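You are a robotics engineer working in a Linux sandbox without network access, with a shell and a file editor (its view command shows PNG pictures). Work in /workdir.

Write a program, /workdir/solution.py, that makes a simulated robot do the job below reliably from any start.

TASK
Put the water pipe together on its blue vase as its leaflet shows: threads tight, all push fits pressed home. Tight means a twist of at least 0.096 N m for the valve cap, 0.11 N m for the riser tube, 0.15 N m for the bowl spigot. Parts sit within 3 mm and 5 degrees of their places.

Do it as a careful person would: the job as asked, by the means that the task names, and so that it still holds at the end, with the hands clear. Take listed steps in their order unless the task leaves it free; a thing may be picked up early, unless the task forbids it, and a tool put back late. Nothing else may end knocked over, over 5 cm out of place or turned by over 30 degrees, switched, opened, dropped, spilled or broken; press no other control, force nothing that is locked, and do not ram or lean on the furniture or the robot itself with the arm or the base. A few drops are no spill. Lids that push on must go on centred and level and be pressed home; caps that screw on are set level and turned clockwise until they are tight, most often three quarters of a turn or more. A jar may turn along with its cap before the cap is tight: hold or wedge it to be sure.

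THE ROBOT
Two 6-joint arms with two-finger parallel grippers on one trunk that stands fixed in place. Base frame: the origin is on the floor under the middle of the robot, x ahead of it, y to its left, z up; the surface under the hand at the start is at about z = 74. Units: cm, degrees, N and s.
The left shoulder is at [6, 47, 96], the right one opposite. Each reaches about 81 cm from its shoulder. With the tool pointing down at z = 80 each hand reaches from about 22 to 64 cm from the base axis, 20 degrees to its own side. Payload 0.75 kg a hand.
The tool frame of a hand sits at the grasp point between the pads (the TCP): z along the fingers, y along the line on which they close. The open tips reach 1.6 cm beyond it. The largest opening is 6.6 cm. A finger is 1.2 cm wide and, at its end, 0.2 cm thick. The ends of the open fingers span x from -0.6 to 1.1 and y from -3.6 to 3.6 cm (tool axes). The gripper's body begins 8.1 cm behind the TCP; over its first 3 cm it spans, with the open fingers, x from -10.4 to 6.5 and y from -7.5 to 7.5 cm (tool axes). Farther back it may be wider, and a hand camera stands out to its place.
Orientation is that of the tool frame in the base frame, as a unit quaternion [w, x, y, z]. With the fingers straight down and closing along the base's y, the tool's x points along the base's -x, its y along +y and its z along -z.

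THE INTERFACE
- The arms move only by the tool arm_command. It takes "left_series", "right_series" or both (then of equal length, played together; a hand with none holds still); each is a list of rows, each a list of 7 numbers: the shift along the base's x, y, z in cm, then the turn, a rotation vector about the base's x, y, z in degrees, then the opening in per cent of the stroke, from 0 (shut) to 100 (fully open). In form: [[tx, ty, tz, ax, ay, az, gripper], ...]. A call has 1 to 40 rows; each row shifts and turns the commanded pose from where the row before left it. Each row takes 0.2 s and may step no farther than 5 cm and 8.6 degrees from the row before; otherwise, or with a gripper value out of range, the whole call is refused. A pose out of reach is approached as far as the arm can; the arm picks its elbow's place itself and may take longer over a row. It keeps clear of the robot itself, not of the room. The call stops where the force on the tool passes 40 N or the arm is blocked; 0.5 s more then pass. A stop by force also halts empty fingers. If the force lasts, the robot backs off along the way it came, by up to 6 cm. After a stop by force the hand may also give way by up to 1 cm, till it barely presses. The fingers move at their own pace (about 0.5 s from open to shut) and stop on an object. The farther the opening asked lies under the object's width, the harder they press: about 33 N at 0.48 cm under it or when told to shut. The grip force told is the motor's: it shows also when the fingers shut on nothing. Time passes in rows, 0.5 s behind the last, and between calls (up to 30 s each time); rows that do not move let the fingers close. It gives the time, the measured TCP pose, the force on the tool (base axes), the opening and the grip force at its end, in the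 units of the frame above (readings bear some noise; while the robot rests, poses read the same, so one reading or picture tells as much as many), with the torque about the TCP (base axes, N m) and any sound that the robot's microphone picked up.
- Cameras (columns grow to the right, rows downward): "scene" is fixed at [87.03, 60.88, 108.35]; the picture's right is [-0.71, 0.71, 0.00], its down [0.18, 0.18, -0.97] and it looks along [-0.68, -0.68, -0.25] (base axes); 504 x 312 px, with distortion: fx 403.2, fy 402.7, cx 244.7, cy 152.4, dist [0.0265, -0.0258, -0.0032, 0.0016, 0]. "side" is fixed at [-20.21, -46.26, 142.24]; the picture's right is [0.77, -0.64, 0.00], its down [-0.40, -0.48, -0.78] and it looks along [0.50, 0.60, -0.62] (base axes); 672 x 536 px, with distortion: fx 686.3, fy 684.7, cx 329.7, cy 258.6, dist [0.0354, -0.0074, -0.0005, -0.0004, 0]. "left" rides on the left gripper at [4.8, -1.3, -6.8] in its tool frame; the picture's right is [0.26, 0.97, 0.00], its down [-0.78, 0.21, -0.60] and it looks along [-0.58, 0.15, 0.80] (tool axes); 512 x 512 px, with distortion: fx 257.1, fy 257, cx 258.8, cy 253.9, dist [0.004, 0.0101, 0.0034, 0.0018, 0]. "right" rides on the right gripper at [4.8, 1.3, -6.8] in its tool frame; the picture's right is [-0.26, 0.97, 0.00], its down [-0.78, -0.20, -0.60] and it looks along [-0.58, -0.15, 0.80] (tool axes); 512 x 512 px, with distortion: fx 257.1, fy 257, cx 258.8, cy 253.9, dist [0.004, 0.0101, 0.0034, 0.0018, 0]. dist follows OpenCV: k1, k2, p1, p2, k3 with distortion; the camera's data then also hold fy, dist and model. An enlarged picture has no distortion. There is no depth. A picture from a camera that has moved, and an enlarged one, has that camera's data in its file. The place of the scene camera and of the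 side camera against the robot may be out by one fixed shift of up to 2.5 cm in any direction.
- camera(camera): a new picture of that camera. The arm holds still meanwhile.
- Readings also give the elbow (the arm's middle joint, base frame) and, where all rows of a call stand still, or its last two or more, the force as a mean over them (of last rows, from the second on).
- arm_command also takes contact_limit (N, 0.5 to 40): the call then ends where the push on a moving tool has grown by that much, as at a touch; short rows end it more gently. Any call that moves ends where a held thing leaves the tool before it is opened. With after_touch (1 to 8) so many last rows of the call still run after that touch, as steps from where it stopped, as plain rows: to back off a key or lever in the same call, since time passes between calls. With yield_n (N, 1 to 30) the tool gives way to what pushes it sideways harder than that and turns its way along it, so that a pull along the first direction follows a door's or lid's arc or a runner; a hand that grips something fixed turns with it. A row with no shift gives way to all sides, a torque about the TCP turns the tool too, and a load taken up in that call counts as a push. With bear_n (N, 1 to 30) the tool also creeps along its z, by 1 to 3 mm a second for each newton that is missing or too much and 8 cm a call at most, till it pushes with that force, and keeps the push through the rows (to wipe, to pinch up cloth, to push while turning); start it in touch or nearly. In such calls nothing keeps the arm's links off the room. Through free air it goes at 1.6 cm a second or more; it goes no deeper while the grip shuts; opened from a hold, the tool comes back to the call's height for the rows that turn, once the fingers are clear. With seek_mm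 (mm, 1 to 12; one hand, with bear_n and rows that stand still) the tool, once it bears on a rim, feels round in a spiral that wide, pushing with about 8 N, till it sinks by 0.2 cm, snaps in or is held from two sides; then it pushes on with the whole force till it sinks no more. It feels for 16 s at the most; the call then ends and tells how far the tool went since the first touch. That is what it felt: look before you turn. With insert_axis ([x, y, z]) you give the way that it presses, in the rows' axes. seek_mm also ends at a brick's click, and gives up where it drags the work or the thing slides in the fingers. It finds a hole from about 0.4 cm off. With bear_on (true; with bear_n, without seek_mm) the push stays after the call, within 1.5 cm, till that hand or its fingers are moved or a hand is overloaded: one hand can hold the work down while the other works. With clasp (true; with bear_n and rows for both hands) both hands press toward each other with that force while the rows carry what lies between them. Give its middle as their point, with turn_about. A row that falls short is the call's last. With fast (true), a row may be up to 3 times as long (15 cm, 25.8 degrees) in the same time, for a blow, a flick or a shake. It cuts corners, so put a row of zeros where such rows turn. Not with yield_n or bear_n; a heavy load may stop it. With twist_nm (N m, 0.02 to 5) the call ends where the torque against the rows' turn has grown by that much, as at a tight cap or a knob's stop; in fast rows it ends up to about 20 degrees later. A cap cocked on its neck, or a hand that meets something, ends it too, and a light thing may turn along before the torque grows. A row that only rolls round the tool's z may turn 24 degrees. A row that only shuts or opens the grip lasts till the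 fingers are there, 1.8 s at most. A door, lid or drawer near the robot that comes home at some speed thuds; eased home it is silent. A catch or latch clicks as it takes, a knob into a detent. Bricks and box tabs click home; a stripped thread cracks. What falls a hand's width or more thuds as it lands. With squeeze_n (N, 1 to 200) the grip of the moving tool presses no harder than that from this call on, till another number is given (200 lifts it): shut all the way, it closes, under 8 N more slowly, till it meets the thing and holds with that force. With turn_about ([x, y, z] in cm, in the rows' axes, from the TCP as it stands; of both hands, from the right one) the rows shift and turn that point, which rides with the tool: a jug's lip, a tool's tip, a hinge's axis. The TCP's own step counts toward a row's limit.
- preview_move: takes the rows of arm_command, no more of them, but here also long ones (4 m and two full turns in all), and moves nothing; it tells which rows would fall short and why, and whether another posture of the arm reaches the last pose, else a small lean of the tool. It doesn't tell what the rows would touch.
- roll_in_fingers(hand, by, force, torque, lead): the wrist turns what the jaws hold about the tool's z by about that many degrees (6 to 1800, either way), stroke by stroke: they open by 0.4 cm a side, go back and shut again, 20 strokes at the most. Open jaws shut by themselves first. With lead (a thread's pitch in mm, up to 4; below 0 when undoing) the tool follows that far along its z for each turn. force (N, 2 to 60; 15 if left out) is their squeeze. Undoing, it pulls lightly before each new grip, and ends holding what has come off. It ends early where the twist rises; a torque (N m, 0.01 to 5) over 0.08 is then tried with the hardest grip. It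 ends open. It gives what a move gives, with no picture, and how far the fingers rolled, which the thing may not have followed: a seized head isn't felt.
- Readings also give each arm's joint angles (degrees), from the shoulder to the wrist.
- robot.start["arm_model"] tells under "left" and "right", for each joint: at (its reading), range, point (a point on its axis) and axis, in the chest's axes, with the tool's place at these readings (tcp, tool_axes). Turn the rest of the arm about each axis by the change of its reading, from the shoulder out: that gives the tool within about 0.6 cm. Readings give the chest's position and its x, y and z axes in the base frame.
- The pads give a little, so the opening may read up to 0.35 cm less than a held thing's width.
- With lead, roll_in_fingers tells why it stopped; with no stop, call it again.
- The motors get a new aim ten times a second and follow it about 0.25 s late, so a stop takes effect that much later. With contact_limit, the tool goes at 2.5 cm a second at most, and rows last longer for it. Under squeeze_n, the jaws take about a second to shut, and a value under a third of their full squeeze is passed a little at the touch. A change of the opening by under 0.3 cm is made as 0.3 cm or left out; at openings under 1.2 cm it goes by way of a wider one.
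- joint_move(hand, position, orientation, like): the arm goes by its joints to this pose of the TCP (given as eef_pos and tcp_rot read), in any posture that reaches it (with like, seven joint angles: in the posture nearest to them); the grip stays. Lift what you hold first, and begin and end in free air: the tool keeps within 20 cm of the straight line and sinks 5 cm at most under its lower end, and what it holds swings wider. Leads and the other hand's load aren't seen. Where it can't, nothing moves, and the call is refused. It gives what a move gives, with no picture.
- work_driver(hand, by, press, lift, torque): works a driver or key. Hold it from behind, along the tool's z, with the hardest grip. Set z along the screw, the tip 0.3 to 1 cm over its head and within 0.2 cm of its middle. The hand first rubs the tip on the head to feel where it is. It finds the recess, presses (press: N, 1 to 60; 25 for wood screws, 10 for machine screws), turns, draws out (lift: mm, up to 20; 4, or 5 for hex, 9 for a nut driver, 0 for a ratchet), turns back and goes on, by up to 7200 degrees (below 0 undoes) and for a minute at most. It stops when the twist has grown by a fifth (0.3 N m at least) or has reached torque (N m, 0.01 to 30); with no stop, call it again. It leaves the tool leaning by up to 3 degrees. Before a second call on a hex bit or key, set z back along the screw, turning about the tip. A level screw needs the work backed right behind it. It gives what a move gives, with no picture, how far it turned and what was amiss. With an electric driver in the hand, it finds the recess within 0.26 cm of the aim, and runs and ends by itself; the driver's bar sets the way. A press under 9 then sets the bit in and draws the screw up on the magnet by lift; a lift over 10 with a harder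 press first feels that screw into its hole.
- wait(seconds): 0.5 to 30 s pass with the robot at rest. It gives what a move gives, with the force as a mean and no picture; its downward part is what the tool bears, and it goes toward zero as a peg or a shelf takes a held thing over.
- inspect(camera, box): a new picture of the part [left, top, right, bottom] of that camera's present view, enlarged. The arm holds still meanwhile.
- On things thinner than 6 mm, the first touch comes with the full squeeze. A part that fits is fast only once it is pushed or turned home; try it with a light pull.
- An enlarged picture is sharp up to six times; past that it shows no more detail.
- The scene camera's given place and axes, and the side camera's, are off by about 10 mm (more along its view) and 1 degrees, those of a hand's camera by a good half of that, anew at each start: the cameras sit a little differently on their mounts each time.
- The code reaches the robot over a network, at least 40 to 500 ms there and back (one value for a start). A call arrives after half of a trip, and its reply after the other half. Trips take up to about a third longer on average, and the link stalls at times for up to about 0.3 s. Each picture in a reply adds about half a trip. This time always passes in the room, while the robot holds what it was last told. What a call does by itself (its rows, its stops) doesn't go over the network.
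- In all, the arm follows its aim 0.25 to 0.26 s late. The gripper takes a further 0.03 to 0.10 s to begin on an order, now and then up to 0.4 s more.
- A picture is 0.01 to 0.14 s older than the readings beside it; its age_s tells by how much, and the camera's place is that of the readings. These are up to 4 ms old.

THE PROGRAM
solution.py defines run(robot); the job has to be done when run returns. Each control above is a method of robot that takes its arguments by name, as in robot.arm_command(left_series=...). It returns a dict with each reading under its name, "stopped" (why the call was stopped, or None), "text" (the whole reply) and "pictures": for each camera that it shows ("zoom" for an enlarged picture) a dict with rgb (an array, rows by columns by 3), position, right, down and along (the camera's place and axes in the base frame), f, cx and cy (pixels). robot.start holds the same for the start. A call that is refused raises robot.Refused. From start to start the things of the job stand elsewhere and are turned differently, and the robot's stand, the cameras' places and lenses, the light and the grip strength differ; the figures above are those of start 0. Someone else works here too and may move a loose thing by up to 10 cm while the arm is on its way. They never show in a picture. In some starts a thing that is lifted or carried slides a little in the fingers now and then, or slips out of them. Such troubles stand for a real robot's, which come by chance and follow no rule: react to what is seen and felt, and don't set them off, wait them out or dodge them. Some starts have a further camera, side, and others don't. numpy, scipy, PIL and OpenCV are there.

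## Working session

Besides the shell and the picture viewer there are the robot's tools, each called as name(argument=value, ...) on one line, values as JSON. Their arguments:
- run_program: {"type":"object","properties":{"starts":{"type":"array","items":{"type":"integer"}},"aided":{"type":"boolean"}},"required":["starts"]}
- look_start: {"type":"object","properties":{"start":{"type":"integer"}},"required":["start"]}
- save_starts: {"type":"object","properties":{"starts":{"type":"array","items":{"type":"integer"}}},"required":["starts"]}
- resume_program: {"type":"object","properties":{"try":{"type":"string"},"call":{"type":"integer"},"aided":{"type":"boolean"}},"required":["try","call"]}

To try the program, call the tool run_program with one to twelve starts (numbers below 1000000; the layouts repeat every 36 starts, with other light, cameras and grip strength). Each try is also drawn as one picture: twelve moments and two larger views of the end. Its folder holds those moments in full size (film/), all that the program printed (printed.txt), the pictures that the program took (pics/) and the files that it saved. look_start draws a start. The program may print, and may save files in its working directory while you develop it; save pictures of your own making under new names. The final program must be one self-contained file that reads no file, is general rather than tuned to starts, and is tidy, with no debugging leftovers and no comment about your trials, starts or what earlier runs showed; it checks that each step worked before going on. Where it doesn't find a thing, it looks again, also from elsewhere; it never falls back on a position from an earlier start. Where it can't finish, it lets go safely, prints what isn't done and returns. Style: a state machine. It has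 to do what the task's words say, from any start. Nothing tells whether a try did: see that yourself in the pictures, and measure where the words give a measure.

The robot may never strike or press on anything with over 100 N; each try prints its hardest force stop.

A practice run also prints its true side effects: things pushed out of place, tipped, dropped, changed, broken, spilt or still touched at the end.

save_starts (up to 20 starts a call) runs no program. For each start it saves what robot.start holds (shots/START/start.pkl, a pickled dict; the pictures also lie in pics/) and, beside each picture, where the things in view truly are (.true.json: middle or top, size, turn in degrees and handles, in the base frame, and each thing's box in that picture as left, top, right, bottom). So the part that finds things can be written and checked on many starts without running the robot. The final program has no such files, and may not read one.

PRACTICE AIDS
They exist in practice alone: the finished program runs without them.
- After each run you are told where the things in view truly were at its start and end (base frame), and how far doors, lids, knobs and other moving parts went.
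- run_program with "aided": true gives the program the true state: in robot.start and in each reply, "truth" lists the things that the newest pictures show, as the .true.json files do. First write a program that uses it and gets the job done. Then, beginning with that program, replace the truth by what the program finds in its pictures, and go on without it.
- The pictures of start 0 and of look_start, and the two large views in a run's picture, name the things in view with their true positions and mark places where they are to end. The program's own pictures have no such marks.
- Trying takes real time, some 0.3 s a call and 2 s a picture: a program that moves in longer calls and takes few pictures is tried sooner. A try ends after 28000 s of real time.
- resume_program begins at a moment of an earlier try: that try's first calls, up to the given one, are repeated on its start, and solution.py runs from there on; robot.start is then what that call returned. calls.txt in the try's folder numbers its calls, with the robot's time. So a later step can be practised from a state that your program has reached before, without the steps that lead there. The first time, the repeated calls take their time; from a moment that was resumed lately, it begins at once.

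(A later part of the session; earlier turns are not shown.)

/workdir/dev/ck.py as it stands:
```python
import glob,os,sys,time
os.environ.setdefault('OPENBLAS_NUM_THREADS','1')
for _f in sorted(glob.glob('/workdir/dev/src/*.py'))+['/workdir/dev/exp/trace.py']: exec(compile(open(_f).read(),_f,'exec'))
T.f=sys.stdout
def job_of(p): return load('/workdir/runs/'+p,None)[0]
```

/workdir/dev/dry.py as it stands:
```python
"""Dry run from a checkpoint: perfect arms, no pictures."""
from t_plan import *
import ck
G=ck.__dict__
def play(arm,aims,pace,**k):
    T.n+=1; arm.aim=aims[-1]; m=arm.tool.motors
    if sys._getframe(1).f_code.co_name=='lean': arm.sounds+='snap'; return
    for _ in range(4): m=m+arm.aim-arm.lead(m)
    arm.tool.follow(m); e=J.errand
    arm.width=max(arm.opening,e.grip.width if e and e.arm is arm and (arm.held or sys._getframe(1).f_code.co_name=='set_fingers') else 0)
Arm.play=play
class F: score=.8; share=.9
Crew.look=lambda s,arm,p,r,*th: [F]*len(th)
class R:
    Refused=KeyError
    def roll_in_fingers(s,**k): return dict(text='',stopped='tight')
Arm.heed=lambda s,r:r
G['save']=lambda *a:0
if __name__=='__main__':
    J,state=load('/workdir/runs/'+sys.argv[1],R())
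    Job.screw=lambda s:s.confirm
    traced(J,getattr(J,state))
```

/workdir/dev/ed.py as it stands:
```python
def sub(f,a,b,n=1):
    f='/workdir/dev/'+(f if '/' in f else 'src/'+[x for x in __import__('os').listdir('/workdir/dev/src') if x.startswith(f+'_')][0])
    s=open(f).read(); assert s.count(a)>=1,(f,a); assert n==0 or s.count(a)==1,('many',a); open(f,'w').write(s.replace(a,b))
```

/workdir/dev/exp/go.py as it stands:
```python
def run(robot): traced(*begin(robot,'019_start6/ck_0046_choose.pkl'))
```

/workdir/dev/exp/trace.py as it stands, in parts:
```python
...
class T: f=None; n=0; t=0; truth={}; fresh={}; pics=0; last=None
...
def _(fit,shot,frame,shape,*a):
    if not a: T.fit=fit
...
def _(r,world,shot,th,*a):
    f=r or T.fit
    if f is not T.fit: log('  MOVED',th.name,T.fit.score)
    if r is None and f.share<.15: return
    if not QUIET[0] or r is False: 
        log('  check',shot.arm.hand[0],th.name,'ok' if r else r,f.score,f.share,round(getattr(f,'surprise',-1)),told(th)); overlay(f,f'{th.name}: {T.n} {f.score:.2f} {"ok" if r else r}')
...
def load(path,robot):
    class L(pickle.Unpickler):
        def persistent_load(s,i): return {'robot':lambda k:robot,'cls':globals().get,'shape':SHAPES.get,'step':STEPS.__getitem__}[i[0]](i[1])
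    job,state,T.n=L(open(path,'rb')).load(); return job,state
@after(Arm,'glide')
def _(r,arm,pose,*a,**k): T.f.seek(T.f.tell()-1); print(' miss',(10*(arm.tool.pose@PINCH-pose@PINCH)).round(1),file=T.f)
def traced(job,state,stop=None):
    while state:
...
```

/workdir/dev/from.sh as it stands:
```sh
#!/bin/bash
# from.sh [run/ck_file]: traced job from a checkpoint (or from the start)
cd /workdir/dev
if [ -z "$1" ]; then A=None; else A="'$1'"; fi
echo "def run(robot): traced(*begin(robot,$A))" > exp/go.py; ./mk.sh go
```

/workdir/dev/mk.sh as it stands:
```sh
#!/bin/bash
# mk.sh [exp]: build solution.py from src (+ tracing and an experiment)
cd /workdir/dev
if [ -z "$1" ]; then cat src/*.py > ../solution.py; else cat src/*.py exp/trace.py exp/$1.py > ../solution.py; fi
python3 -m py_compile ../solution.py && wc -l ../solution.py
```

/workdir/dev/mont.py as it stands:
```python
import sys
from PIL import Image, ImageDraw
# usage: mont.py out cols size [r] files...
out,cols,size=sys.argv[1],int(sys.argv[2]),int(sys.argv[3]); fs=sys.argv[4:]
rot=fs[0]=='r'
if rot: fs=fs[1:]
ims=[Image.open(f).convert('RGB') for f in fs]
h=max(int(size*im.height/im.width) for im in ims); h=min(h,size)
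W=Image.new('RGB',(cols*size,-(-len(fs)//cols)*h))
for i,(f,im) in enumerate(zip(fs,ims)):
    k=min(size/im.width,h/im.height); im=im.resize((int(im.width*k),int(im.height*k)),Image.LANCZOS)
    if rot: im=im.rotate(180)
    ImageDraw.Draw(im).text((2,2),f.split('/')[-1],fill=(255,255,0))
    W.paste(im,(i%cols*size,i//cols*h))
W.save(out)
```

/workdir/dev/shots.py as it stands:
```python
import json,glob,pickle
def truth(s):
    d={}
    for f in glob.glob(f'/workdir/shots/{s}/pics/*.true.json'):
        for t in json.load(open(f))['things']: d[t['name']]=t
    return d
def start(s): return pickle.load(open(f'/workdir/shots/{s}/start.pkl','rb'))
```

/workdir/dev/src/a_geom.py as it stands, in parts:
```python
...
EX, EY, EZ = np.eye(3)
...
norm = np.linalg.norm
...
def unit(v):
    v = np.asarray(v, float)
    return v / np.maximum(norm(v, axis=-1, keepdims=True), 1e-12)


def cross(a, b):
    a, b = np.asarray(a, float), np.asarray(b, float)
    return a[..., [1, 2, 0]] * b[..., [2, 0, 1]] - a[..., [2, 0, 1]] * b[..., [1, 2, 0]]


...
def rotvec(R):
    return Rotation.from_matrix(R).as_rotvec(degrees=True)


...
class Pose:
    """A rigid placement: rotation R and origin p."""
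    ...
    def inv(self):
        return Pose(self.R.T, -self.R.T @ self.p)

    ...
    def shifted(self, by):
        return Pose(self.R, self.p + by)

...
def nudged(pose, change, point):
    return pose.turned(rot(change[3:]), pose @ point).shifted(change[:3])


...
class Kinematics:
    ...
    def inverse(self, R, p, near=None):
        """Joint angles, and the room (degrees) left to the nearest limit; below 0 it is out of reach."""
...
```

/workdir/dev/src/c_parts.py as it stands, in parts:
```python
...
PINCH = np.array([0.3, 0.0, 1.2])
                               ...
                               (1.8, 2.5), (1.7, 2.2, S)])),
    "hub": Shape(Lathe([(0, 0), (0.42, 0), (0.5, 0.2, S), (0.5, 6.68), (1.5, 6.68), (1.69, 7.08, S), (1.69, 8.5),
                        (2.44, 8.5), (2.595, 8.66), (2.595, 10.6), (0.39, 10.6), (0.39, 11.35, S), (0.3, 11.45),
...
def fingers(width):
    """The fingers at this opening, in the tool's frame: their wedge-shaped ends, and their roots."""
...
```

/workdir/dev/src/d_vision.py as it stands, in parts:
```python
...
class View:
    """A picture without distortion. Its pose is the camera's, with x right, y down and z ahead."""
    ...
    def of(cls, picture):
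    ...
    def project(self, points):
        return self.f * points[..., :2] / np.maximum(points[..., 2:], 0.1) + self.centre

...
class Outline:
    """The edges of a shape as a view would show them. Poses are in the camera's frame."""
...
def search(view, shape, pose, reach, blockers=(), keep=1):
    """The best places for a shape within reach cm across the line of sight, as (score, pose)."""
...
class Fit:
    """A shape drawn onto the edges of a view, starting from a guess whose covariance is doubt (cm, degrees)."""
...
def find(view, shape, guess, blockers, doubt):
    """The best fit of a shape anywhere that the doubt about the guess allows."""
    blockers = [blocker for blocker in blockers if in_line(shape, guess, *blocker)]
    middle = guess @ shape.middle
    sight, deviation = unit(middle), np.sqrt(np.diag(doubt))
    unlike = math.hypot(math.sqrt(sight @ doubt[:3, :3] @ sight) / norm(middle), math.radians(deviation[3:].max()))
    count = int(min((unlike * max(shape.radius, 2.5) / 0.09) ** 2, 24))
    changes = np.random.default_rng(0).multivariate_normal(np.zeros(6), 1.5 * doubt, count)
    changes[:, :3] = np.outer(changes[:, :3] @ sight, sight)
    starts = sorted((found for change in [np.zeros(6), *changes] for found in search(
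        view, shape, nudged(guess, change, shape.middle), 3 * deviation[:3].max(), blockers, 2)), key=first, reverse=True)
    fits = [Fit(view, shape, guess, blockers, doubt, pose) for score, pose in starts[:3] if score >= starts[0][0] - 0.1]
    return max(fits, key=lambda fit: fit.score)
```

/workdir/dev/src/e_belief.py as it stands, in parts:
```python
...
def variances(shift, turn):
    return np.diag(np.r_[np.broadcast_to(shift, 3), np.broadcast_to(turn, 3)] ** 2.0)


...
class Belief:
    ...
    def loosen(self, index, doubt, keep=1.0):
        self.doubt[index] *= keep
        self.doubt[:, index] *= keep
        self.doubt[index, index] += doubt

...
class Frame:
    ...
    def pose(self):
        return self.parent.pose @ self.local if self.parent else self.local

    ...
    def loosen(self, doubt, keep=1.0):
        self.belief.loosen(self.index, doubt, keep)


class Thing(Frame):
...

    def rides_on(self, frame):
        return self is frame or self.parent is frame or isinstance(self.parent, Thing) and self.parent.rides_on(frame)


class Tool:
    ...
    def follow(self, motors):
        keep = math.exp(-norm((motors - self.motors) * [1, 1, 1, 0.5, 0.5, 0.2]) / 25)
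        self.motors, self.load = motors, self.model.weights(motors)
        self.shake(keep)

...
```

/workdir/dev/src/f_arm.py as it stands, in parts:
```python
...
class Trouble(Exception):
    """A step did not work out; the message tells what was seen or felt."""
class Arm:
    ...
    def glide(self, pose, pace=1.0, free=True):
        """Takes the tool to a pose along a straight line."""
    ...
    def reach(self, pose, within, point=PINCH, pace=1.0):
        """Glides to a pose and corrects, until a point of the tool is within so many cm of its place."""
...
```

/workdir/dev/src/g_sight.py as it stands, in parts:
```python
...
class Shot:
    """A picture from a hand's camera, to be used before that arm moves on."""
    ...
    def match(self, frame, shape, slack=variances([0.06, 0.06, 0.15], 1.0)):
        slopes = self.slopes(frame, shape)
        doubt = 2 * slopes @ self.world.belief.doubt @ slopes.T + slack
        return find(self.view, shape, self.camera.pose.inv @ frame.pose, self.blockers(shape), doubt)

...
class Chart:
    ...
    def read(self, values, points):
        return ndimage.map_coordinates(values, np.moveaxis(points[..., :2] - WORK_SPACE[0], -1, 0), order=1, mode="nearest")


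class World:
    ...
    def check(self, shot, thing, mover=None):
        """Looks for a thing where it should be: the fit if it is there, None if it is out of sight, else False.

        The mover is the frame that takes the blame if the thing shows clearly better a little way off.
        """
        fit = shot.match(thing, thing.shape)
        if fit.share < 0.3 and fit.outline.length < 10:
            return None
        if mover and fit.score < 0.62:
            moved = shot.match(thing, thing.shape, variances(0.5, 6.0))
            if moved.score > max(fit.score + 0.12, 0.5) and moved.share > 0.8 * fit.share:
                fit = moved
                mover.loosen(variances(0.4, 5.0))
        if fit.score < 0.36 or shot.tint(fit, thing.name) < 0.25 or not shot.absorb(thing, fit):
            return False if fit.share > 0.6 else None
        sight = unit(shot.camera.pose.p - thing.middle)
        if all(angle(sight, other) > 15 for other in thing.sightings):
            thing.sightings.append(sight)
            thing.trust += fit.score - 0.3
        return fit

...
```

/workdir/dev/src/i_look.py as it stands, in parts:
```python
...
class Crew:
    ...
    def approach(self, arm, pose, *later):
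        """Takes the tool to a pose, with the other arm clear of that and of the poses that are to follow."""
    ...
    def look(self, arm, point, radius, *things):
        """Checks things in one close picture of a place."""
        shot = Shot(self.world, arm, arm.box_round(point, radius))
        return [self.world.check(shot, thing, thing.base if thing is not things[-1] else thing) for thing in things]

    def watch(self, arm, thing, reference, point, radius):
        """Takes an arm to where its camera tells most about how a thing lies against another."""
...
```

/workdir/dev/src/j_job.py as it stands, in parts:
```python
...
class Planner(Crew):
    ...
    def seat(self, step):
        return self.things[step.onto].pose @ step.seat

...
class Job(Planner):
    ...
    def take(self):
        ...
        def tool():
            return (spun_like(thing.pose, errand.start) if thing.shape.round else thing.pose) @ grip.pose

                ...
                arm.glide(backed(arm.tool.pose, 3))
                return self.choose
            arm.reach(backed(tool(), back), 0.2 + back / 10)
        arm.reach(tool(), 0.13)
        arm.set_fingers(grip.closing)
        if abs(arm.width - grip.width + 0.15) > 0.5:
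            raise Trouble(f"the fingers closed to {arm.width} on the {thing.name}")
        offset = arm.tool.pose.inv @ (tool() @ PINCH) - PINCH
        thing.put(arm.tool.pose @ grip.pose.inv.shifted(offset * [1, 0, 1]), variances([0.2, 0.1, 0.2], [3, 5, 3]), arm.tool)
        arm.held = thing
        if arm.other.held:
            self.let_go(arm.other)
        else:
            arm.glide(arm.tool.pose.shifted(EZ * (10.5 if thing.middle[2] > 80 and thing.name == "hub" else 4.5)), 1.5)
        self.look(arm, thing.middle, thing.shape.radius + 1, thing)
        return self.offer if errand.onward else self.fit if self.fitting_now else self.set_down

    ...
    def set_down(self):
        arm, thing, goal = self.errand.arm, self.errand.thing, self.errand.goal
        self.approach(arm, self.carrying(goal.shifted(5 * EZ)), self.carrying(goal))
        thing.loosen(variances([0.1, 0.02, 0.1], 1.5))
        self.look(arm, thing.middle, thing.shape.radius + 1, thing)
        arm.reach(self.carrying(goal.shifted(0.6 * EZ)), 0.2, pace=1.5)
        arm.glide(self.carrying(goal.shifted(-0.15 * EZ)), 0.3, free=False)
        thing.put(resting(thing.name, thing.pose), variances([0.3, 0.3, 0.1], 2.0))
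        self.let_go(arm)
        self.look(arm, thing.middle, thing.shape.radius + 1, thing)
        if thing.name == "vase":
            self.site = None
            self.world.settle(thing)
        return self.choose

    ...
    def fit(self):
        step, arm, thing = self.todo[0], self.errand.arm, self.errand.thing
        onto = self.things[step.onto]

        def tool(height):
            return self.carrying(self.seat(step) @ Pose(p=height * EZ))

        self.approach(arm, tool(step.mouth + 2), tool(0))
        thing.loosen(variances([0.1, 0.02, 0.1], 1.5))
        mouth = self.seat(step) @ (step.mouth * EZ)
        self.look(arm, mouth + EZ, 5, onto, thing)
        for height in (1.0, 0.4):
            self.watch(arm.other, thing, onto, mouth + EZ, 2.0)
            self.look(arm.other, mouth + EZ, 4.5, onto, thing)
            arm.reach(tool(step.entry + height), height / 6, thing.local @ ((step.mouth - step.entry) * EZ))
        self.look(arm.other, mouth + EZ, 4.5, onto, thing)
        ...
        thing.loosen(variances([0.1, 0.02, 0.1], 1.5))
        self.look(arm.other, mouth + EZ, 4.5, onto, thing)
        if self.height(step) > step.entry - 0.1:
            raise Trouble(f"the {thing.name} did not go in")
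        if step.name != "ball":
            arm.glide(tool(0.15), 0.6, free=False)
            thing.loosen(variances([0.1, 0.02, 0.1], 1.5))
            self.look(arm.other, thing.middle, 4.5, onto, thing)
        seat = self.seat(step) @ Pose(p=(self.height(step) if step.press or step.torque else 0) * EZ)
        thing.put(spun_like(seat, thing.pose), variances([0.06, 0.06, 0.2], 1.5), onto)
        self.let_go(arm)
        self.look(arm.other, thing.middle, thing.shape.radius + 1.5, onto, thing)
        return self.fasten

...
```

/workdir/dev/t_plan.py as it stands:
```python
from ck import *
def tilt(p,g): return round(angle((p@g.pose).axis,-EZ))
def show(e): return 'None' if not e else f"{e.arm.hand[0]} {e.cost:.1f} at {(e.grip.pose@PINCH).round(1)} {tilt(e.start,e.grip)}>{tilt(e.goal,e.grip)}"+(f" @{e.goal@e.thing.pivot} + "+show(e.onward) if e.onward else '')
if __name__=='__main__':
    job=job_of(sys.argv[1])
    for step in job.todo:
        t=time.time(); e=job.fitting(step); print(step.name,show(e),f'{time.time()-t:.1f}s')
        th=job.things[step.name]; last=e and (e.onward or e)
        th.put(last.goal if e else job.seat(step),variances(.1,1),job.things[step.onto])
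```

```bash
cd /workdir/dev; python3 - <<'E'
from ed import sub
sub('exp/trace.py',"def _(r,arm,pose,*a,**k): T.f.seek","def _(r,arm,pose,*a,**k):\n  if T.f is not sys.stdout: T.f.seek")
E
python3 dry.py 019_start6/ck_0046_choose.pkl | grep -v 'STATE [^c]\|confirm'
```

```text
46 STATE choose hub 0s cpu 0
46 ERRAND left hub 11.05 fit [ 4.11 11.55] tilts 21.77 95.86
68 STATE choose ball 0s cpu 12
68 ERRAND right ball 6.38 fit [0.  0.8] tilts 22.85 24.35
83 STATE choose black seal 0s cpu 13
83 ERRAND left black seal 8.27 fit [0.  1.6] tilts 36.0 35.86
106 STATE choose valve cap 0s cpu 14
106 ERRAND right valve cap 6.15 fit [0.  1.4] tilts 24.06 24.34
121 STATE choose hose spigot 0s cpu 15
121 ERRAND right hose spigot 12.95 [25.02  9.55 85.74] [0.  1.7] tilts 17.84 74.52
129 ERRAND left hose spigot 3.9 fit [0.   3.35] tilts 38.61 47.86
152 STATE choose riser 0s cpu 17
152 ERRAND right riser 6.35 fit [0. 3.] tilts 26.68 72.35
167 STATE choose collar 0s cpu 19
167 ERRAND right collar 4.34 fit [0.  1.5] tilts 23.84 24.34
183 STATE choose bead 0s cpu 21
183 ERRAND right bead 2.35 fit [0.  1.7] tilts 0.03 0.35
199 STATE choose dish 0s cpu 21
199 ERRAND right dish 6.86 fit [5.5  1.05] tilts 32.9 33.35
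214 STATE choose bowl spigot 0s cpu 23
214 ERRAND right bowl spigot 5.44 fit [0.  2.2] tilts 36.04 36.34
230 STATE choose orange seal 0s cpu 24
230 ERRAND right orange seal 3.11 fit [0.  1.6] tilts 0.06 0.35
251 STATE choose head 0s cpu 25
251 ERRAND right head 3.23 fit [0.   4.55] tilts 11.99 12.34
272 STATE choose lid 0s cpu 26
272 ERRAND right lid 3.84 fit [0.  2.8] tilts 12.08 12.34
293 STATE choose  0s cpu 28
```

```bash
cd /workdir/dev; ./from.sh 019_start6/ck_0046_choose.pkl
```

```text
2144 ../solution.py
```

resume_program(try="019_start6", call=193, aided=true)

```text
start 6: the program ran to its end; ended at 316 s after 25 calls; force stops 0; side effects: wp hub is still touched; picture: runs/022_start6/film.png
truly, at the start (base frame, cm): water pipe vase middle [40.8, -13.7, 79.2], turned -88.0 degrees; valve ball middle [38.5, 5.5, 76.8], turned -90.0 degrees; brass collar middle [57.4, -13.8, 75.3], turned 17.0 degrees; green stem bead middle [35.8, -40.1, 75.5], turned -179.0 degrees; coal dish middle [53.2, -31.2, 74.8], turned 87.0 degrees; coal lid middle [39.1, -26.6, 75.6], turned -111.0 degrees; large white seal middle [48.1, -2.7, 75.2], turned 95.0 degrees; water pipe hub middle [50.0, 9.4, 76.6], turned 72.0 degrees; valve cap middle [55.7, -4.0, 75.0], turned -15.0 degrees; small black seal middle [53.1, 19.0, 74.9], turned -11.0 degrees; hose spigot middle [24.7, -38.2, 74.9], turned -95.0 degrees; riser tube middle [22.6, -17.3, 75.0], turned 115.0 degrees; bowl spigot middle [27.5, 15.9, 75.4], turned -9.0 degrees; orange bowl seal middle [42.4, -35.4, 75.0], turned -72.0 degrees; clay pipe head middle [26.9, -29.3, 76.6], turned -14.0 degrees; oak cap rail middle [40.5, 24.9, 75.3], turned 0.0 degrees
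truly, at the end (base frame, cm): water pipe vase middle [40.8, -13.7, 79.2], turned -88.0 degrees; valve ball middle [38.5, 5.5, 76.8], turned -90.0 degrees; brass collar middle [57.4, -13.8, 75.3], turned 17.0 degrees; green stem bead middle [35.8, -40.1, 75.5], turned -179.0 degrees; coal dish middle [53.2, -31.2, 74.8], turned 87.0 degrees; coal lid middle [39.1, -26.6, 75.6], turned -111.0 degrees; large white seal middle [40.8, -13.7, 84.2], turned 29.0 degrees; water pipe hub middle [40.8, -12.6, 84.8], turned 74.0 degrees; valve cap middle [55.7, -4.0, 75.0], turned -15.0 degrees; small black seal middle [53.1, 19.0, 74.9], turned -11.0 degrees; hose spigot middle [24.7, -38.2, 74.9], turned -95.0 degrees; riser tube middle [22.6, -17.3, 75.0], turned 115.0 degrees; orange bowl seal middle [42.4, -35.4, 75.0], turned -72.0 degrees; clay pipe head middle [26.9, -29.3, 76.6], turned -14.0 degrees; water pipe leaflet middle [73.2, -17.8, 87.3], turned -88.0 degrees; oak cap rail middle [40.5, 24.9, 75.3], turned 0.0 degrees
```

```bash
cd /workdir/dev; ./lg 022
```

```text
193 STATE choose hub 0s cpu 0
193 ERRAND left hub 11.05 fit [4.11 11.55] tilts 21.77 95.86
193 STATE take hub 0s cpu 9
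194 l 19 [57.04 14.05 82.89] F [-11. 4.5 1.6] Mz 0.09 w 3.8 0.0 
195 l hub ok 0.57 0.79 0 [50.12 9.59 76.55] t89.9 TRUE [50.0 9.4 76.6] t90 y72
196 l 6 [56.64 12.61 80.45] F [-10.2 6. 0.7] Mz -0.05 w 3.8 0.0 miss [-1.1 -1.5 0.6]
197 l hub ok 0.55 0.8 0 [50.12 9.59 76.56] t89.9 TRUE [50.0 9.4 76.6] t90 y72
198 l 3 [56.66 12.17 78.82] F [-10. 5.4 2.7] Mz -0.06 w 3.8 0.0 miss [-1.2 0.1 -1.1]
199 l 2 [56.93 11.97 78.48] F [-11.3 6.5 0.9] Mz -0.05 w 3.8 0.1 miss [1.7 0.4 1.1]
200 l 3 [56.58 12.16 77.97] F [13.4 -7. -2.7] Mz 0.04 w 3.8 0.0 miss [-1.8 2.2 -4.2]
201 l 3 [56.84 11.71 78.78] F [-8.4 5.1 1.2] Mz -0.02 w 3.8 0.0 miss [0.6 -2.4 4.1]
202 l 3 [56.6 11.84 78.31] F [4.8 -2.9 0.4] Mz 0.05 w 3.8 0.0 miss [-1.7 -1.2 -0.6]
203 l 3 [56.8 12.02 78.41] F [-5. 2.4 0.6] Mz 0.06 w 3.8 0.0 miss [0.4 0.7 0.4]
204 l 1 [56.92 12.09 78.56] F [-9. 4.1 -0.6] Mz 0.06 w 2.27 32.9 
205 l 7 [57.08 12.14 82.85] F [9.3 -4. -6.2] Mz -0.05 w 2.2 33.1 miss [1.7 0.2 -2.3]
206 l hub False 0.17 0.73 -1 [50.35 9.7 80.91] t89.7 loc [12.14 -3.56 2.27] TRUE [51.0 9.1 78.6] t74 y85
206 STATE fit hub 283s cpu 11
207 r 14 [28.35 -43.64 110.72] F [3.8 1.3 2.5] Mz -0.08 w 4.3 0.2 
208 l 28 [41.91 -9.19 98.42] F [-0.2 -1.1 -0.2] Mz 0.03 w 2.2 32.7 
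209 MOVED hub 0.3
209 l hub ok 0.52 0.74 15 [41.25 -14.29 92.66] t3.0 loc [12.35 -2.96 3.86] TRUE [41.2 -14.3 92.7] t3 y73
210 r 15 [44.2 -20.65 88.1] F [-0.4 0. 0.8] Mz 0.07 w 6.61 0.1 
211 r white seal ok 0.84 0.82 0 [40.79 -13.6 84.18] t0.2 loc [0.01 -0. 8.93] TRUE [40.7 -13.7 84.2] t0 y29
211 MOVED hub 0.48
211 r hub ok 0.71 0.16 23 [41.5 -15.57 94.1] t6.4 loc [11.14 -3.42 5.43] TRUE [41.2 -14.3 92.5] t3 y73
212 l 10 [41.39 -7.67 91.19] F [1.9 -2.7 1.3] Mz 0.01 w 2.2 33.2 miss [0.9 0.5 5.3]
213 l 2 [41.28 -7.69 90.78] F [-1.5 1.6 1.1] Mz 0.07 w 2.2 32.6 miss [0. 0.4 1.1]
214 r 23 [33.34 -17.35 89.08] F [0. 1. 4.3] Mz 0.0 w 6.61 0.1 
215 r white seal ok 0.66 0.76 0 [40.76 -13.64 84.17] t0.2 loc [0.01 -0. 8.93] TRUE [40.8 -13.7 84.2] t0 y29
215 r hub None 0.19 0.45 -1 [40.81 -13.62 85.93] t0.5 loc [11.13 -3.42 5.43] TRUE [40.7 -12.6 84.8] t1 y74
216 l 2 [41.41 -7.72 90.71] F [-4.1 4.8 5.] Mz -0.04 w 2.2 33.2 miss [1.4 0.2 6.8]
217 l 2 [41.42 -7.75 90.69] F [-3.5 6.5 8.4] Mz -0.13 w 2.2 33.2 miss [1.6 -0.1 6.7]
218 l 2 [41.44 -7.76 90.69] F [-2.6 3.9 9.3] Mz -0.01 w 2.2 33.6 miss [1.7 -0.1 6.6]
218 Traceback (most recent call last):
 File "solution.py" line 2126 in traced
 try: state=state()
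 ~~~~~^^
 File "solution.py" line 1960 in fit
 arm.reach(tool(step.entry + height) height / 6 thing.local @ ((step.mouth - step.entry) * EZ))
 ~~~~~~~~~^^^^^^^^^^^^^^^^^^^^^^^^^^^^^^^^^^^^^^^^^^^^^^^^^^^^^^^^^^^^^^^^^^^^^^^^^^^^^^^^^^^^^^^
 File "solution.py" line 993 in reach
 raise Trouble(f"the {self.hand} hand met something on its way")
<run_path>.Trouble: the left hand met something on its way
```

```bash
cd /workdir/dev; python3 mont.py /tmp/m.png 5 300 ../runs/022_start6/fit_*hub*.jpg; python3 mont.py /tmp/m2.png 3 450 r $(ls ../runs/022_start6/pics/*zoom.png | tail -4 | head -3)
```

```text
(no output)
```

View /tmp/m.png

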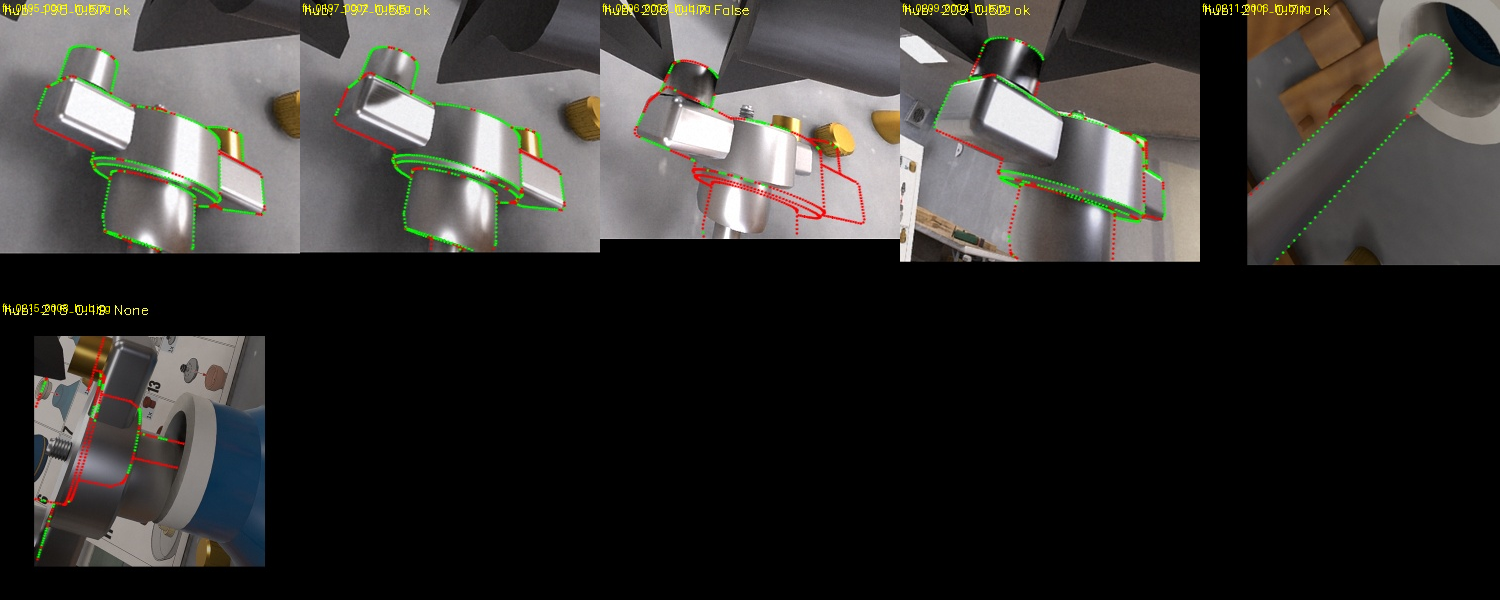

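View /tmp/m2.png

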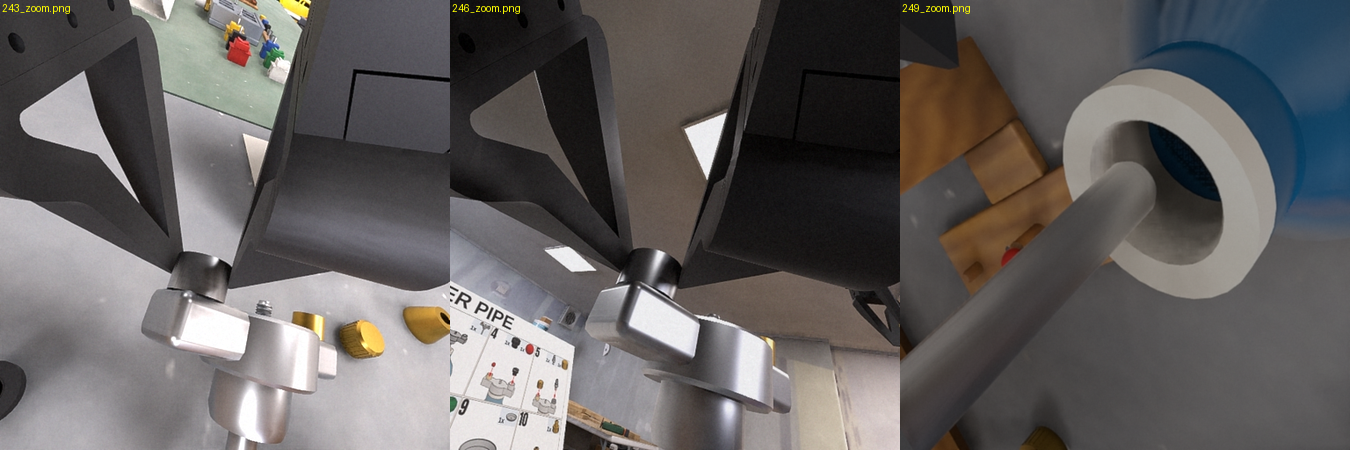

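```bash
cd /workdir/dev; cat >> ck.py <<'E'
import json
def load_pic(path):
    p=json.load(open(path[:-4]+'.json')); p={k:(np.array(v) if isinstance(v,list) else v) for k,v in p.items()}
    p['rgb']=cv2.imread(path)[...,::-1].copy(); return p
def shot_of(job,hand,path):
    class R:
        def inspect(s,**k): return {'pictures':{'zoom':load_pic('/workdir/runs/'+path)}}
    arm=job.arms[hand]; arm.robot=R(); v=View.of(load_pic('/workdir/runs/'+path)); t=v.pose@arm.tool.mount.inv
    arm.tool.follow(arm.model.inverse(t.R,t.p)[0]); return Shot(job.world,arm,[0])
def draw(view,shape,pose,im=None,col=(0,255,0),blockers=()):
    if im is None: im=view.rgb.copy()
    for u,v in Outline(view,shape,pose,blockers,5).uv: cv2.circle(im,(int(u*16),int(v*16)),12,col,-1,cv2.LINE_AA,4)
    return im
E
python3 - <<'E'
from ck import *
job=job_of('022_start6/ck_0206_fit.pkl'); w=job.world
hub=job.things['hub']; ws=job.things['white seal']
s=shot_of(job,0,'022_start6/pics/246_zoom.png'); hub.loosen(variances(.5,6)); w.check(s,hub,hub); w.check(s,hub,hub)
a=draw(s.view,hub.shape,s.camera.pose.inv@hub.pose)
s=shot_of(job,1,'022_start6/pics/249_zoom.png'); w.check(s,ws); print(s.camera.pose.p,hub.pose.p,s.view.size)
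b=draw(s.view,hub.shape,s.camera.pose.inv@hub.pose.shifted(-.15*EZ)); draw(s.view,ws.shape,s.camera.pose.inv@ws.pose,b)
cv2.imwrite('/tmp/m.png',np.hstack([a,b])[::-1,::-1,::-1])
E
rm -f fit_*.jpg
```

```text
206   check l hub None 0.15 0.28 -1 [ 40.17 -13.57  92.76] t1.3 loc [12.14 -3.56  2.27]
206   check l hub None 0.15 0.28 -1 [ 40.17 -13.57  92.76] t1.3 loc [12.14 -3.56  2.27]
206   check r white seal ok 0.79 0.84 1 [ 40.79 -13.6   84.18] t0.3 loc [ 0.01 -0.    8.93]
[ 43.79 -25.99  97.38] [ 40.09 -13.47  86.71] [512 512]
```

View /tmp/m.png

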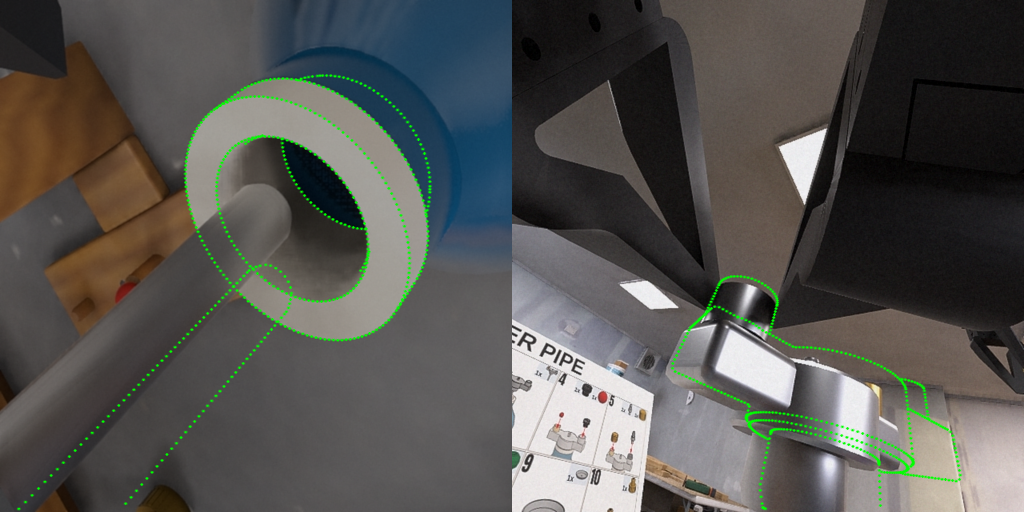

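```bash
cd /workdir/dev; python3 -c "
from shots import *
for s in (32,6):
  for n in ('water pipe hub','riser tube'): print(truth(s).get(n))"; cat calgen.py | head -50; python3 - <<'E'
from ck import *
import glob
job=job_of('019_start6/ck_0046_take.pkl'); w=job.world; hub=job.things['hub']; ims=[]
for run,ckf in (('016_start6','ck_0147_choose.pkl'),('016_start4','ck_0090_choose.pkl')):
  job=job_of(run+'/'+ckf); hub=job.things['hub']; c=[]
  for f in sorted(glob.glob(f'/workdir/runs/{run}/pics/*zoom.png')):
    p=json.load(open(f[:-4]+'.json'))
    for hand in (0,1):
        arm=job.arms[hand]; t=Pose(np.array([p['right'],p['down'],p['along']]).T,p['position'])
        x=t.inv@hub.pose@(2*EZ); uv=p['f']*x[:2]/x[2]+[p['cx'],p['cy']]
        if hand==int(p['position'][1]<-5) and x[2]>0 and (abs(uv-256)<190).all(): c.append((p['f']/x[2],f,hand))
  for k,f,hand in sorted(c,reverse=True)[:3]:
    s=shot_of(job,hand,f[14:]); fit=s.match(hub,hub.shape,variances(.5,3)); print(k,f,fit.score)
    c=s.view.project(fit.pose@(3.5*EZ)); z=420/(9*k); M=np.array([[z,0,210-z*c[0]],[0,z,210-z*c[1]]])
    v=View(cv2.warpAffine(s.view.rgb,M,(420,420),flags=cv2.INTER_CUBIC),s.view.f*z,*(M@np.r_[s.view.centre,1]),s.view.pose)
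    ims.append(draw(v,hub.shape,fit.pose)[::-1,::-1,::-1])
cv2.imwrite('/tmp/m.png',np.vstack([np.hstack(ims[:3]),np.hstack(ims[3:])]))
E
```

```text
{'name': 'water pipe hub', 'centre': [46.5, 20.5, 80.3], 'size': [10.8, 5.2, 12.1], 'yaw': -90.0, 'tilt': 0, 'foot_top_z': [74.3, 86.4], 'box': [179, 200, 272, 247]}
{'name': 'riser tube', 'centre': [30.0, 20.0, 75.0], 'size': [2.8, 2.8, 8.4], 'yaw': -75.0, 'tilt': 99, 'foot_top_z': [72.4, 77.6], 'box': [253, 9, 283, 105]}
{'name': 'water pipe hub', 'centre': [50.0, 9.4, 76.6], 'size': [10.8, 5.2, 12.1], 'yaw': 72.0, 'tilt': 90, 'foot_top_z': [73.2, 80.0], 'box': [198, 198, 272, 276]}
{'name': 'riser tube', 'centre': [22.6, -17.3, 75.0], 'size': [2.8, 2.8, 8.4], 'yaw': 115.0, 'tilt': 99, 'foot_top_z': [72.6, 77.4]}
from lib import *
def refine(p,make,groups,sd=.3,widths=(4,3,2,2,1.5,1.2,1),keep=None):
    """groups: dict(pose,prior,slack,views=[(view,arg,blockers)]); make(p,arg)->Shape"""
    keys=list(p); x0=np.array([p[k] for k in keys]); n=len(keys); mid=np.zeros(3)
    for w in widths:
        H=np.zeros((n+6*len(groups),)*2); g=np.zeros(len(H)); cache={}; obs=[]
        for i,G in enumerate(groups):
            for v,arg,b in G['views']:
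                if arg not in cache: cache[arg]=[make(p,arg)]+[make({**p,k:p[k]+.01},arg) for k in keys]
                sh=cache[arg]; P=G['pose']; o=Outline(v,sh[0],P,[(s,P) for s in b],5)
                if len(o.uv)<5: continue
                off,cl=edges_near(v,o,int(2*w)+3); j=(cl*np.exp(-.5*(off/w)**2)).argmax(1); off,cl=off[np.arange(len(j)),j],cl[np.arange(len(j)),j]
                X,nn=o.points,o.normal
                if keep: cl=cl*keep(P.inv@X,o)
                pull=np.c_[nn,-(nn*X[:,:2]).sum(1)/X[:,2]]*v.f/X[:,2:]
                def dist(s):
                    e=[np.concatenate(x) for x in zip(*(so.edges(P.inv.p,.04) for so in s.solids))]; Q=P@e[0]; t=e[1]@P.R.T; d,j=cKDTree(Q).query(X); dv=Q[j]-X; dv-=t[j]*(dv*t[j]).sum(1)[:,None]
                    return (dv*pull).sum(1)*(d<.08)
                d0=dist(sh[0]); lim=1.5*norm(pull,axis=1)
                J=np.c_[np.array([np.clip((dist(s)-d0)/.01,-lim,lim) for s in sh[1:]]).T,pull,np.radians(cross(X-P@mid,pull))]
                obs.append((np.r_[np.arange(n),n+6*i+np.arange(6)],J,off,cl*.3))
        pr=np.concatenate([np.full(n,sd**-2.)]+[np.repeat(G['slack'],3)**-2. for G in groups])
        r0=np.concatenate([np.array([p[k] for k in keys])-x0]+[difference(G['pose'],G['prior'],mid) for G in groups]); d=np.zeros(len(H))
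        for wd in (2*w,w,w*.8):
            H=np.diag(pr); g=-pr*r0
            for idx,J,r,ww in obs:
                ww=ww/(1+((J@d[idx]-r)/wd)**2)**2; H[np.ix_(idx,idx)]+=J.T@(J*ww[:,None]); g[idx]+=J.T@(ww*r)
            d=np.linalg.solve(H,g)
        p={k:p[k]+d[j] for j,k in enumerate(keys)}
        for i,G in enumerate(groups): G['pose']=nudged(G['pose'],d[n+6*i:][:6],mid)
        print(w,'inlier',sum((ww*(abs(J@d[idx]-r)<1)).sum() for idx,J,r,ww in obs)/sum(ww.sum() for *_,ww in obs),flush=True)
    s=np.sqrt(np.diag(np.linalg.inv(H)))
    print(', '.join(f'{k}={p[k]:.3f}'+('?' if e>.05 else '') for k,e in zip(keys,s)))
    return p
58.650504111189676 /workdir/runs/016_start6/pics/089_zoom.png 0.4790520595161087
51.41782650395403 /workdir/runs/016_start6/pics/073_zoom.png 0.4444910585059157
46.08370518783058 /workdir/runs/016_start6/pics/070_zoom.png 0.39658929143594024
25.797030178523922 /workdir/runs/016_start4/pics/091_zoom.png 0.5505831805555058
25.29198838244114 /workdir/runs/016_start4/pics/090_zoom.png 0.5534861432243163
22.634433293446534 /workdir/runs/016_start4/pics/105_zoom.png 0.7589307495027451
```

View /tmp/m.png

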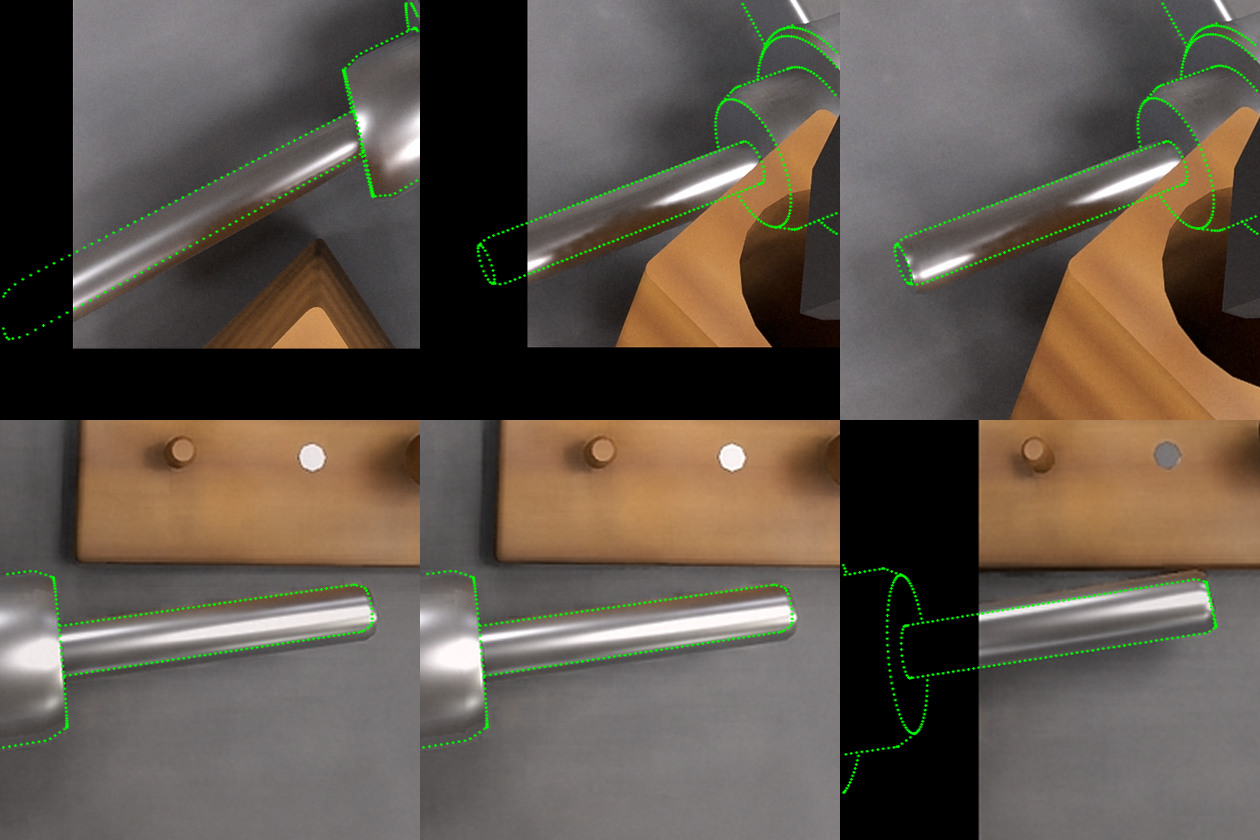

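```bash
cd /workdir/dev; python3 - <<'E'
from ed import sub
sub('c','(0, 0), (0.42, 0), (0.5, 0.2, S), (0.5, 6.68), (1.5, 6.68)','(0, 0), (0.5, 0), (0.598, 0.2, S), (0.598, 6.68), (1.5, 6.68)')
s=open('src/d_vision.py').read()
a=s.index('    middle = guess @ shape.middle\n    sight, deviation')
s=s[:a]+'''    middle = guess @ shape.middle
    sight, swung = unit(middle), doubt[:3, 3:] @ np.linalg.inv(doubt[3:, 3:])
    loose = np.sqrt(np.diag(doubt[:3, :3] - 0.9 * swung @ doubt[3:, :3]).max())
    unlike = math.hypot(math.sqrt(sight @ doubt[:3, :3] @ sight) / norm(middle), math.radians(np.diag(doubt)[3:].max() ** 0.5))
    count = int((unlike * max(shape.radius, 2.5) / 0.09) ** 2)
    random, starts = np.random.default_rng(0), []
    for spread_out in (1.5, 1.5, 0.15) if count > 40 else (1.5,):
        changes = random.multivariate_normal(np.zeros(6), spread_out * doubt, min(count, 24))
        along = changes[:, 3:] @ swung.T
        changes[:, :3] = along + np.outer((changes[:, :3] - along) @ sight, sight)
        around = guess if spread_out > 1 else starts[0][1]
        starts = sorted(starts + [found for change in [np.zeros(6)] * (not starts) + [*changes] for found in search(
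            view, shape, nudged(around, change, shape.middle), 3 * loose, blockers, 2)], key=first, reverse=True)
    fits = [Fit(view, shape, guess, blockers, doubt, pose) for score, pose in starts[:3] if score >= starts[0][0] - 0.1]
    return max(fits, key=lambda fit: fit.score)
'''
open('src/d_vision.py','w').write(s)
sub('e','''    def rides_on(self, frame):''','''    def jostle(self, share=1.0):
        """Allows for a shift of the thing: on the table or in its seat, or sliding and pivoting between fingers."""
        doubt = variances(0.4, 5.0)
        if isinstance(self.parent, Tool):
            lever = np.eye(6)
            lever[:3, 3:] = np.radians(cross(np.eye(3), self.local @ self.pivot - PINCH)).T
            doubt = lever @ variances([0.3, 0.08, 0.3], [5, 12, 5]) @ lever.T
        self.loosen(share ** 2 * doubt)

    def rides_on(self, frame):''')
sub('g','mover.loosen(variances(0.4, 5.0))','mover.jostle()')
sub('g','moved.share > 0.8 * fit.share:','moved.share > max(0.8 * fit.share, 0.3):')
sub('j','variances([0.2, 0.1, 0.2], [3, 5, 3]), arm.tool)\n','variances(0.05, 1.0), arm.tool)\n        thing.jostle()\n')
s=open('src/j_job.py').read()
a=s.index('        self.approach(arm, tool(step.mouth + 2), tool(0))'); b=s.index('        seat = self.seat(step) @ Pose(p=(self.height')
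s=s[:a]+'''        def inspect(camera):
            low, high = self.seat(step) @ (step.mouth * EZ), thing.pose @ (thing.shape.height * EZ)
            return self.look(camera, (low + high) / 2, max(norm(high - low) / 2, min(thing.shape.radius, 4)) + 1.5, onto, thing)

        foot = (step.mouth - step.entry) * EZ
        self.approach(arm, tool(step.mouth + 2.5), tool(0))
        thing.jostle()
        inspect(arm)
        for height in (step.mouth + 1.0, step.entry + 0.5):
            self.watch(arm.other, thing, onto, self.seat(step) @ ((step.mouth + 1) * EZ), min(thing.shape.radius, 2.0))
            inspect(arm.other)
            arm.reach(tool(height), 0.15, thing.local @ foot)
        thing.jostle(0.15)
        inspect(arm)
        inspect(arm.other)
        arm.reach(tool(step.entry + 0.3), 0.07, thing.local @ foot)
        arm.glide(tool(max(step.entry - 0.6, 0) if step.name != "ball" else 0.95), 0.3, free=False)
        thing.jostle(0.3)
        inspect(arm.other)
        if self.height(step) > step.entry - 0.1:
            raise Trouble(f"the {thing.name} did not go in")
        if step.name != "ball":
            arm.glide(tool(0.15), 0.6, free=False)
            thing.jostle(0.3)
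            inspect(arm.other)
'''+s[b:]
s=s.replace('thing.loosen(variances([0.1, 0.02, 0.1], 1.5))','thing.jostle()')
open('src/j_job.py','w').write(s)
E
python3 - <<'E'
from ck import *
job=job_of('022_start6/ck_0206_fit.pkl'); w=job.world
hub=job.things['hub']; ws=job.things['white seal']
for h,p in ((0,243),(0,246),(1,249)):
    s=shot_of(job,h,f'022_start6/pics/{p}_zoom.png'); t=time.time()
    if h: w.check(s,ws)
    else: hub.jostle()
    w.check(s,hub,hub); print(time.time()-t, rotvec(hub.local.R@job.errand.grip.pose.R))
E
rm -f fit_*.jpg;  python3 dry.py 022_start6/ck_0206_fit.pkl | tail -3; ./from.sh 022_start6/ck_0193_take.pkl
```

```text
206   check l hub None 0.11 0.5 -1 [50.35  9.7  80.91] t89.7 loc [12.14 -3.56  2.27]
0.7927374839782715 [-0.  0.  0.]
206   check l hub None 0.14 0.34 -1 [ 40.17 -13.57  92.76] t1.3 loc [12.14 -3.56  2.27]
0.7175452709197998 [-0.  0.  0.]
206   check r white seal ok 0.8 0.83 1 [ 40.79 -13.6   84.18] t0.3 loc [ 0.01 -0.    8.93]
206   check r hub ok 0.74 0.19 3 [ 41.23 -14.09  92.48] t3.2 loc [12.5  -2.94  3.68]
0.4572255611419678 [-6.9  -4.43  0.34]
460 STATE confirm lid 0s cpu 17
460 STATE choose  0s cpu 17
460 STATE finish  0s cpu 17
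2165 ../solution.py
```

```bash
cd /workdir/dev; python3 - <<'E'
from ck import *
import ck
job=job_of('022_start6/ck_0206_fit.pkl'); w=job.world
hub=job.things['hub']
s=shot_of(job,0,f'022_start6/pics/246_zoom.png'); hub.jostle()
L=[]; old=ck.search
def sr(view,shape,pose,reach,*a):
    r=old(view,shape,pose,reach,*a); L.append((round(r[0][0],2),rotvec(job.arms[0].tool.mount.R@pose.R@hub.local.R.T).round(0).tolist(),(r[0][1].p-pose.p).round(1).tolist(),round(reach,1),round(Outline(view,shape,pose,a[0]).share,2))); return r
ck.search=sr
f=s.match(hub,hub.shape); print(L[0]); [print(x) for x in sorted(L,reverse=True)[:8]]
print([(len(b.solids),round(b.radius,1)) for b,p in f.blockers], s.view.grain, s.view.f,(f.pose@hub.pivot))
E
```

```text
(0.31, [-0.0, -0.0, -0.0], [0.2, -0.0, -0.2], np.float64(3.0), np.float64(0.11))
(0.47, [25.0, 25.0, -3.0], [-0.2, -0.0, 0.1], np.float64(3.0), np.float64(0.21))
(0.46, [24.0, 38.0, -3.0], [-0.3, -0.1, 0.2], np.float64(3.0), np.float64(0.14))
(0.45, [25.0, 32.0, -8.0], [-0.2, -0.0, 0.1], np.float64(3.0), np.float64(0.18))
(0.45, [25.0, 22.0, -2.0], [-0.2, -0.0, 0.1], np.float64(3.0), np.float64(0.19))
(0.43, [26.0, 31.0, -6.0], [-0.2, -0.0, 0.1], np.float64(3.0), np.float64(0.21))
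(0.43, [24.0, 33.0, -8.0], [-0.3, -0.0, 0.2], np.float64(3.0), np.float64(0.17))
(0.43, [22.0, 33.0, -8.0], [-0.2, -0.0, 0.1], np.float64(3.0), np.float64(0.21))
(0.42, [27.0, 25.0, -9.0], [-0.8, 0.0, 0.8], np.float64(3.0), np.float64(0.17))
[(2, np.float64(4.5)), (2, np.float64(4.7)), (2, np.float64(5.3)), (2, np.float64(5.6)), (1, np.float64(7.4)), (1, np.float64(2.9)), (1, np.float64(26.1))] 0.707810620438057 260.4 [-3.   -5.74  3.59]
```

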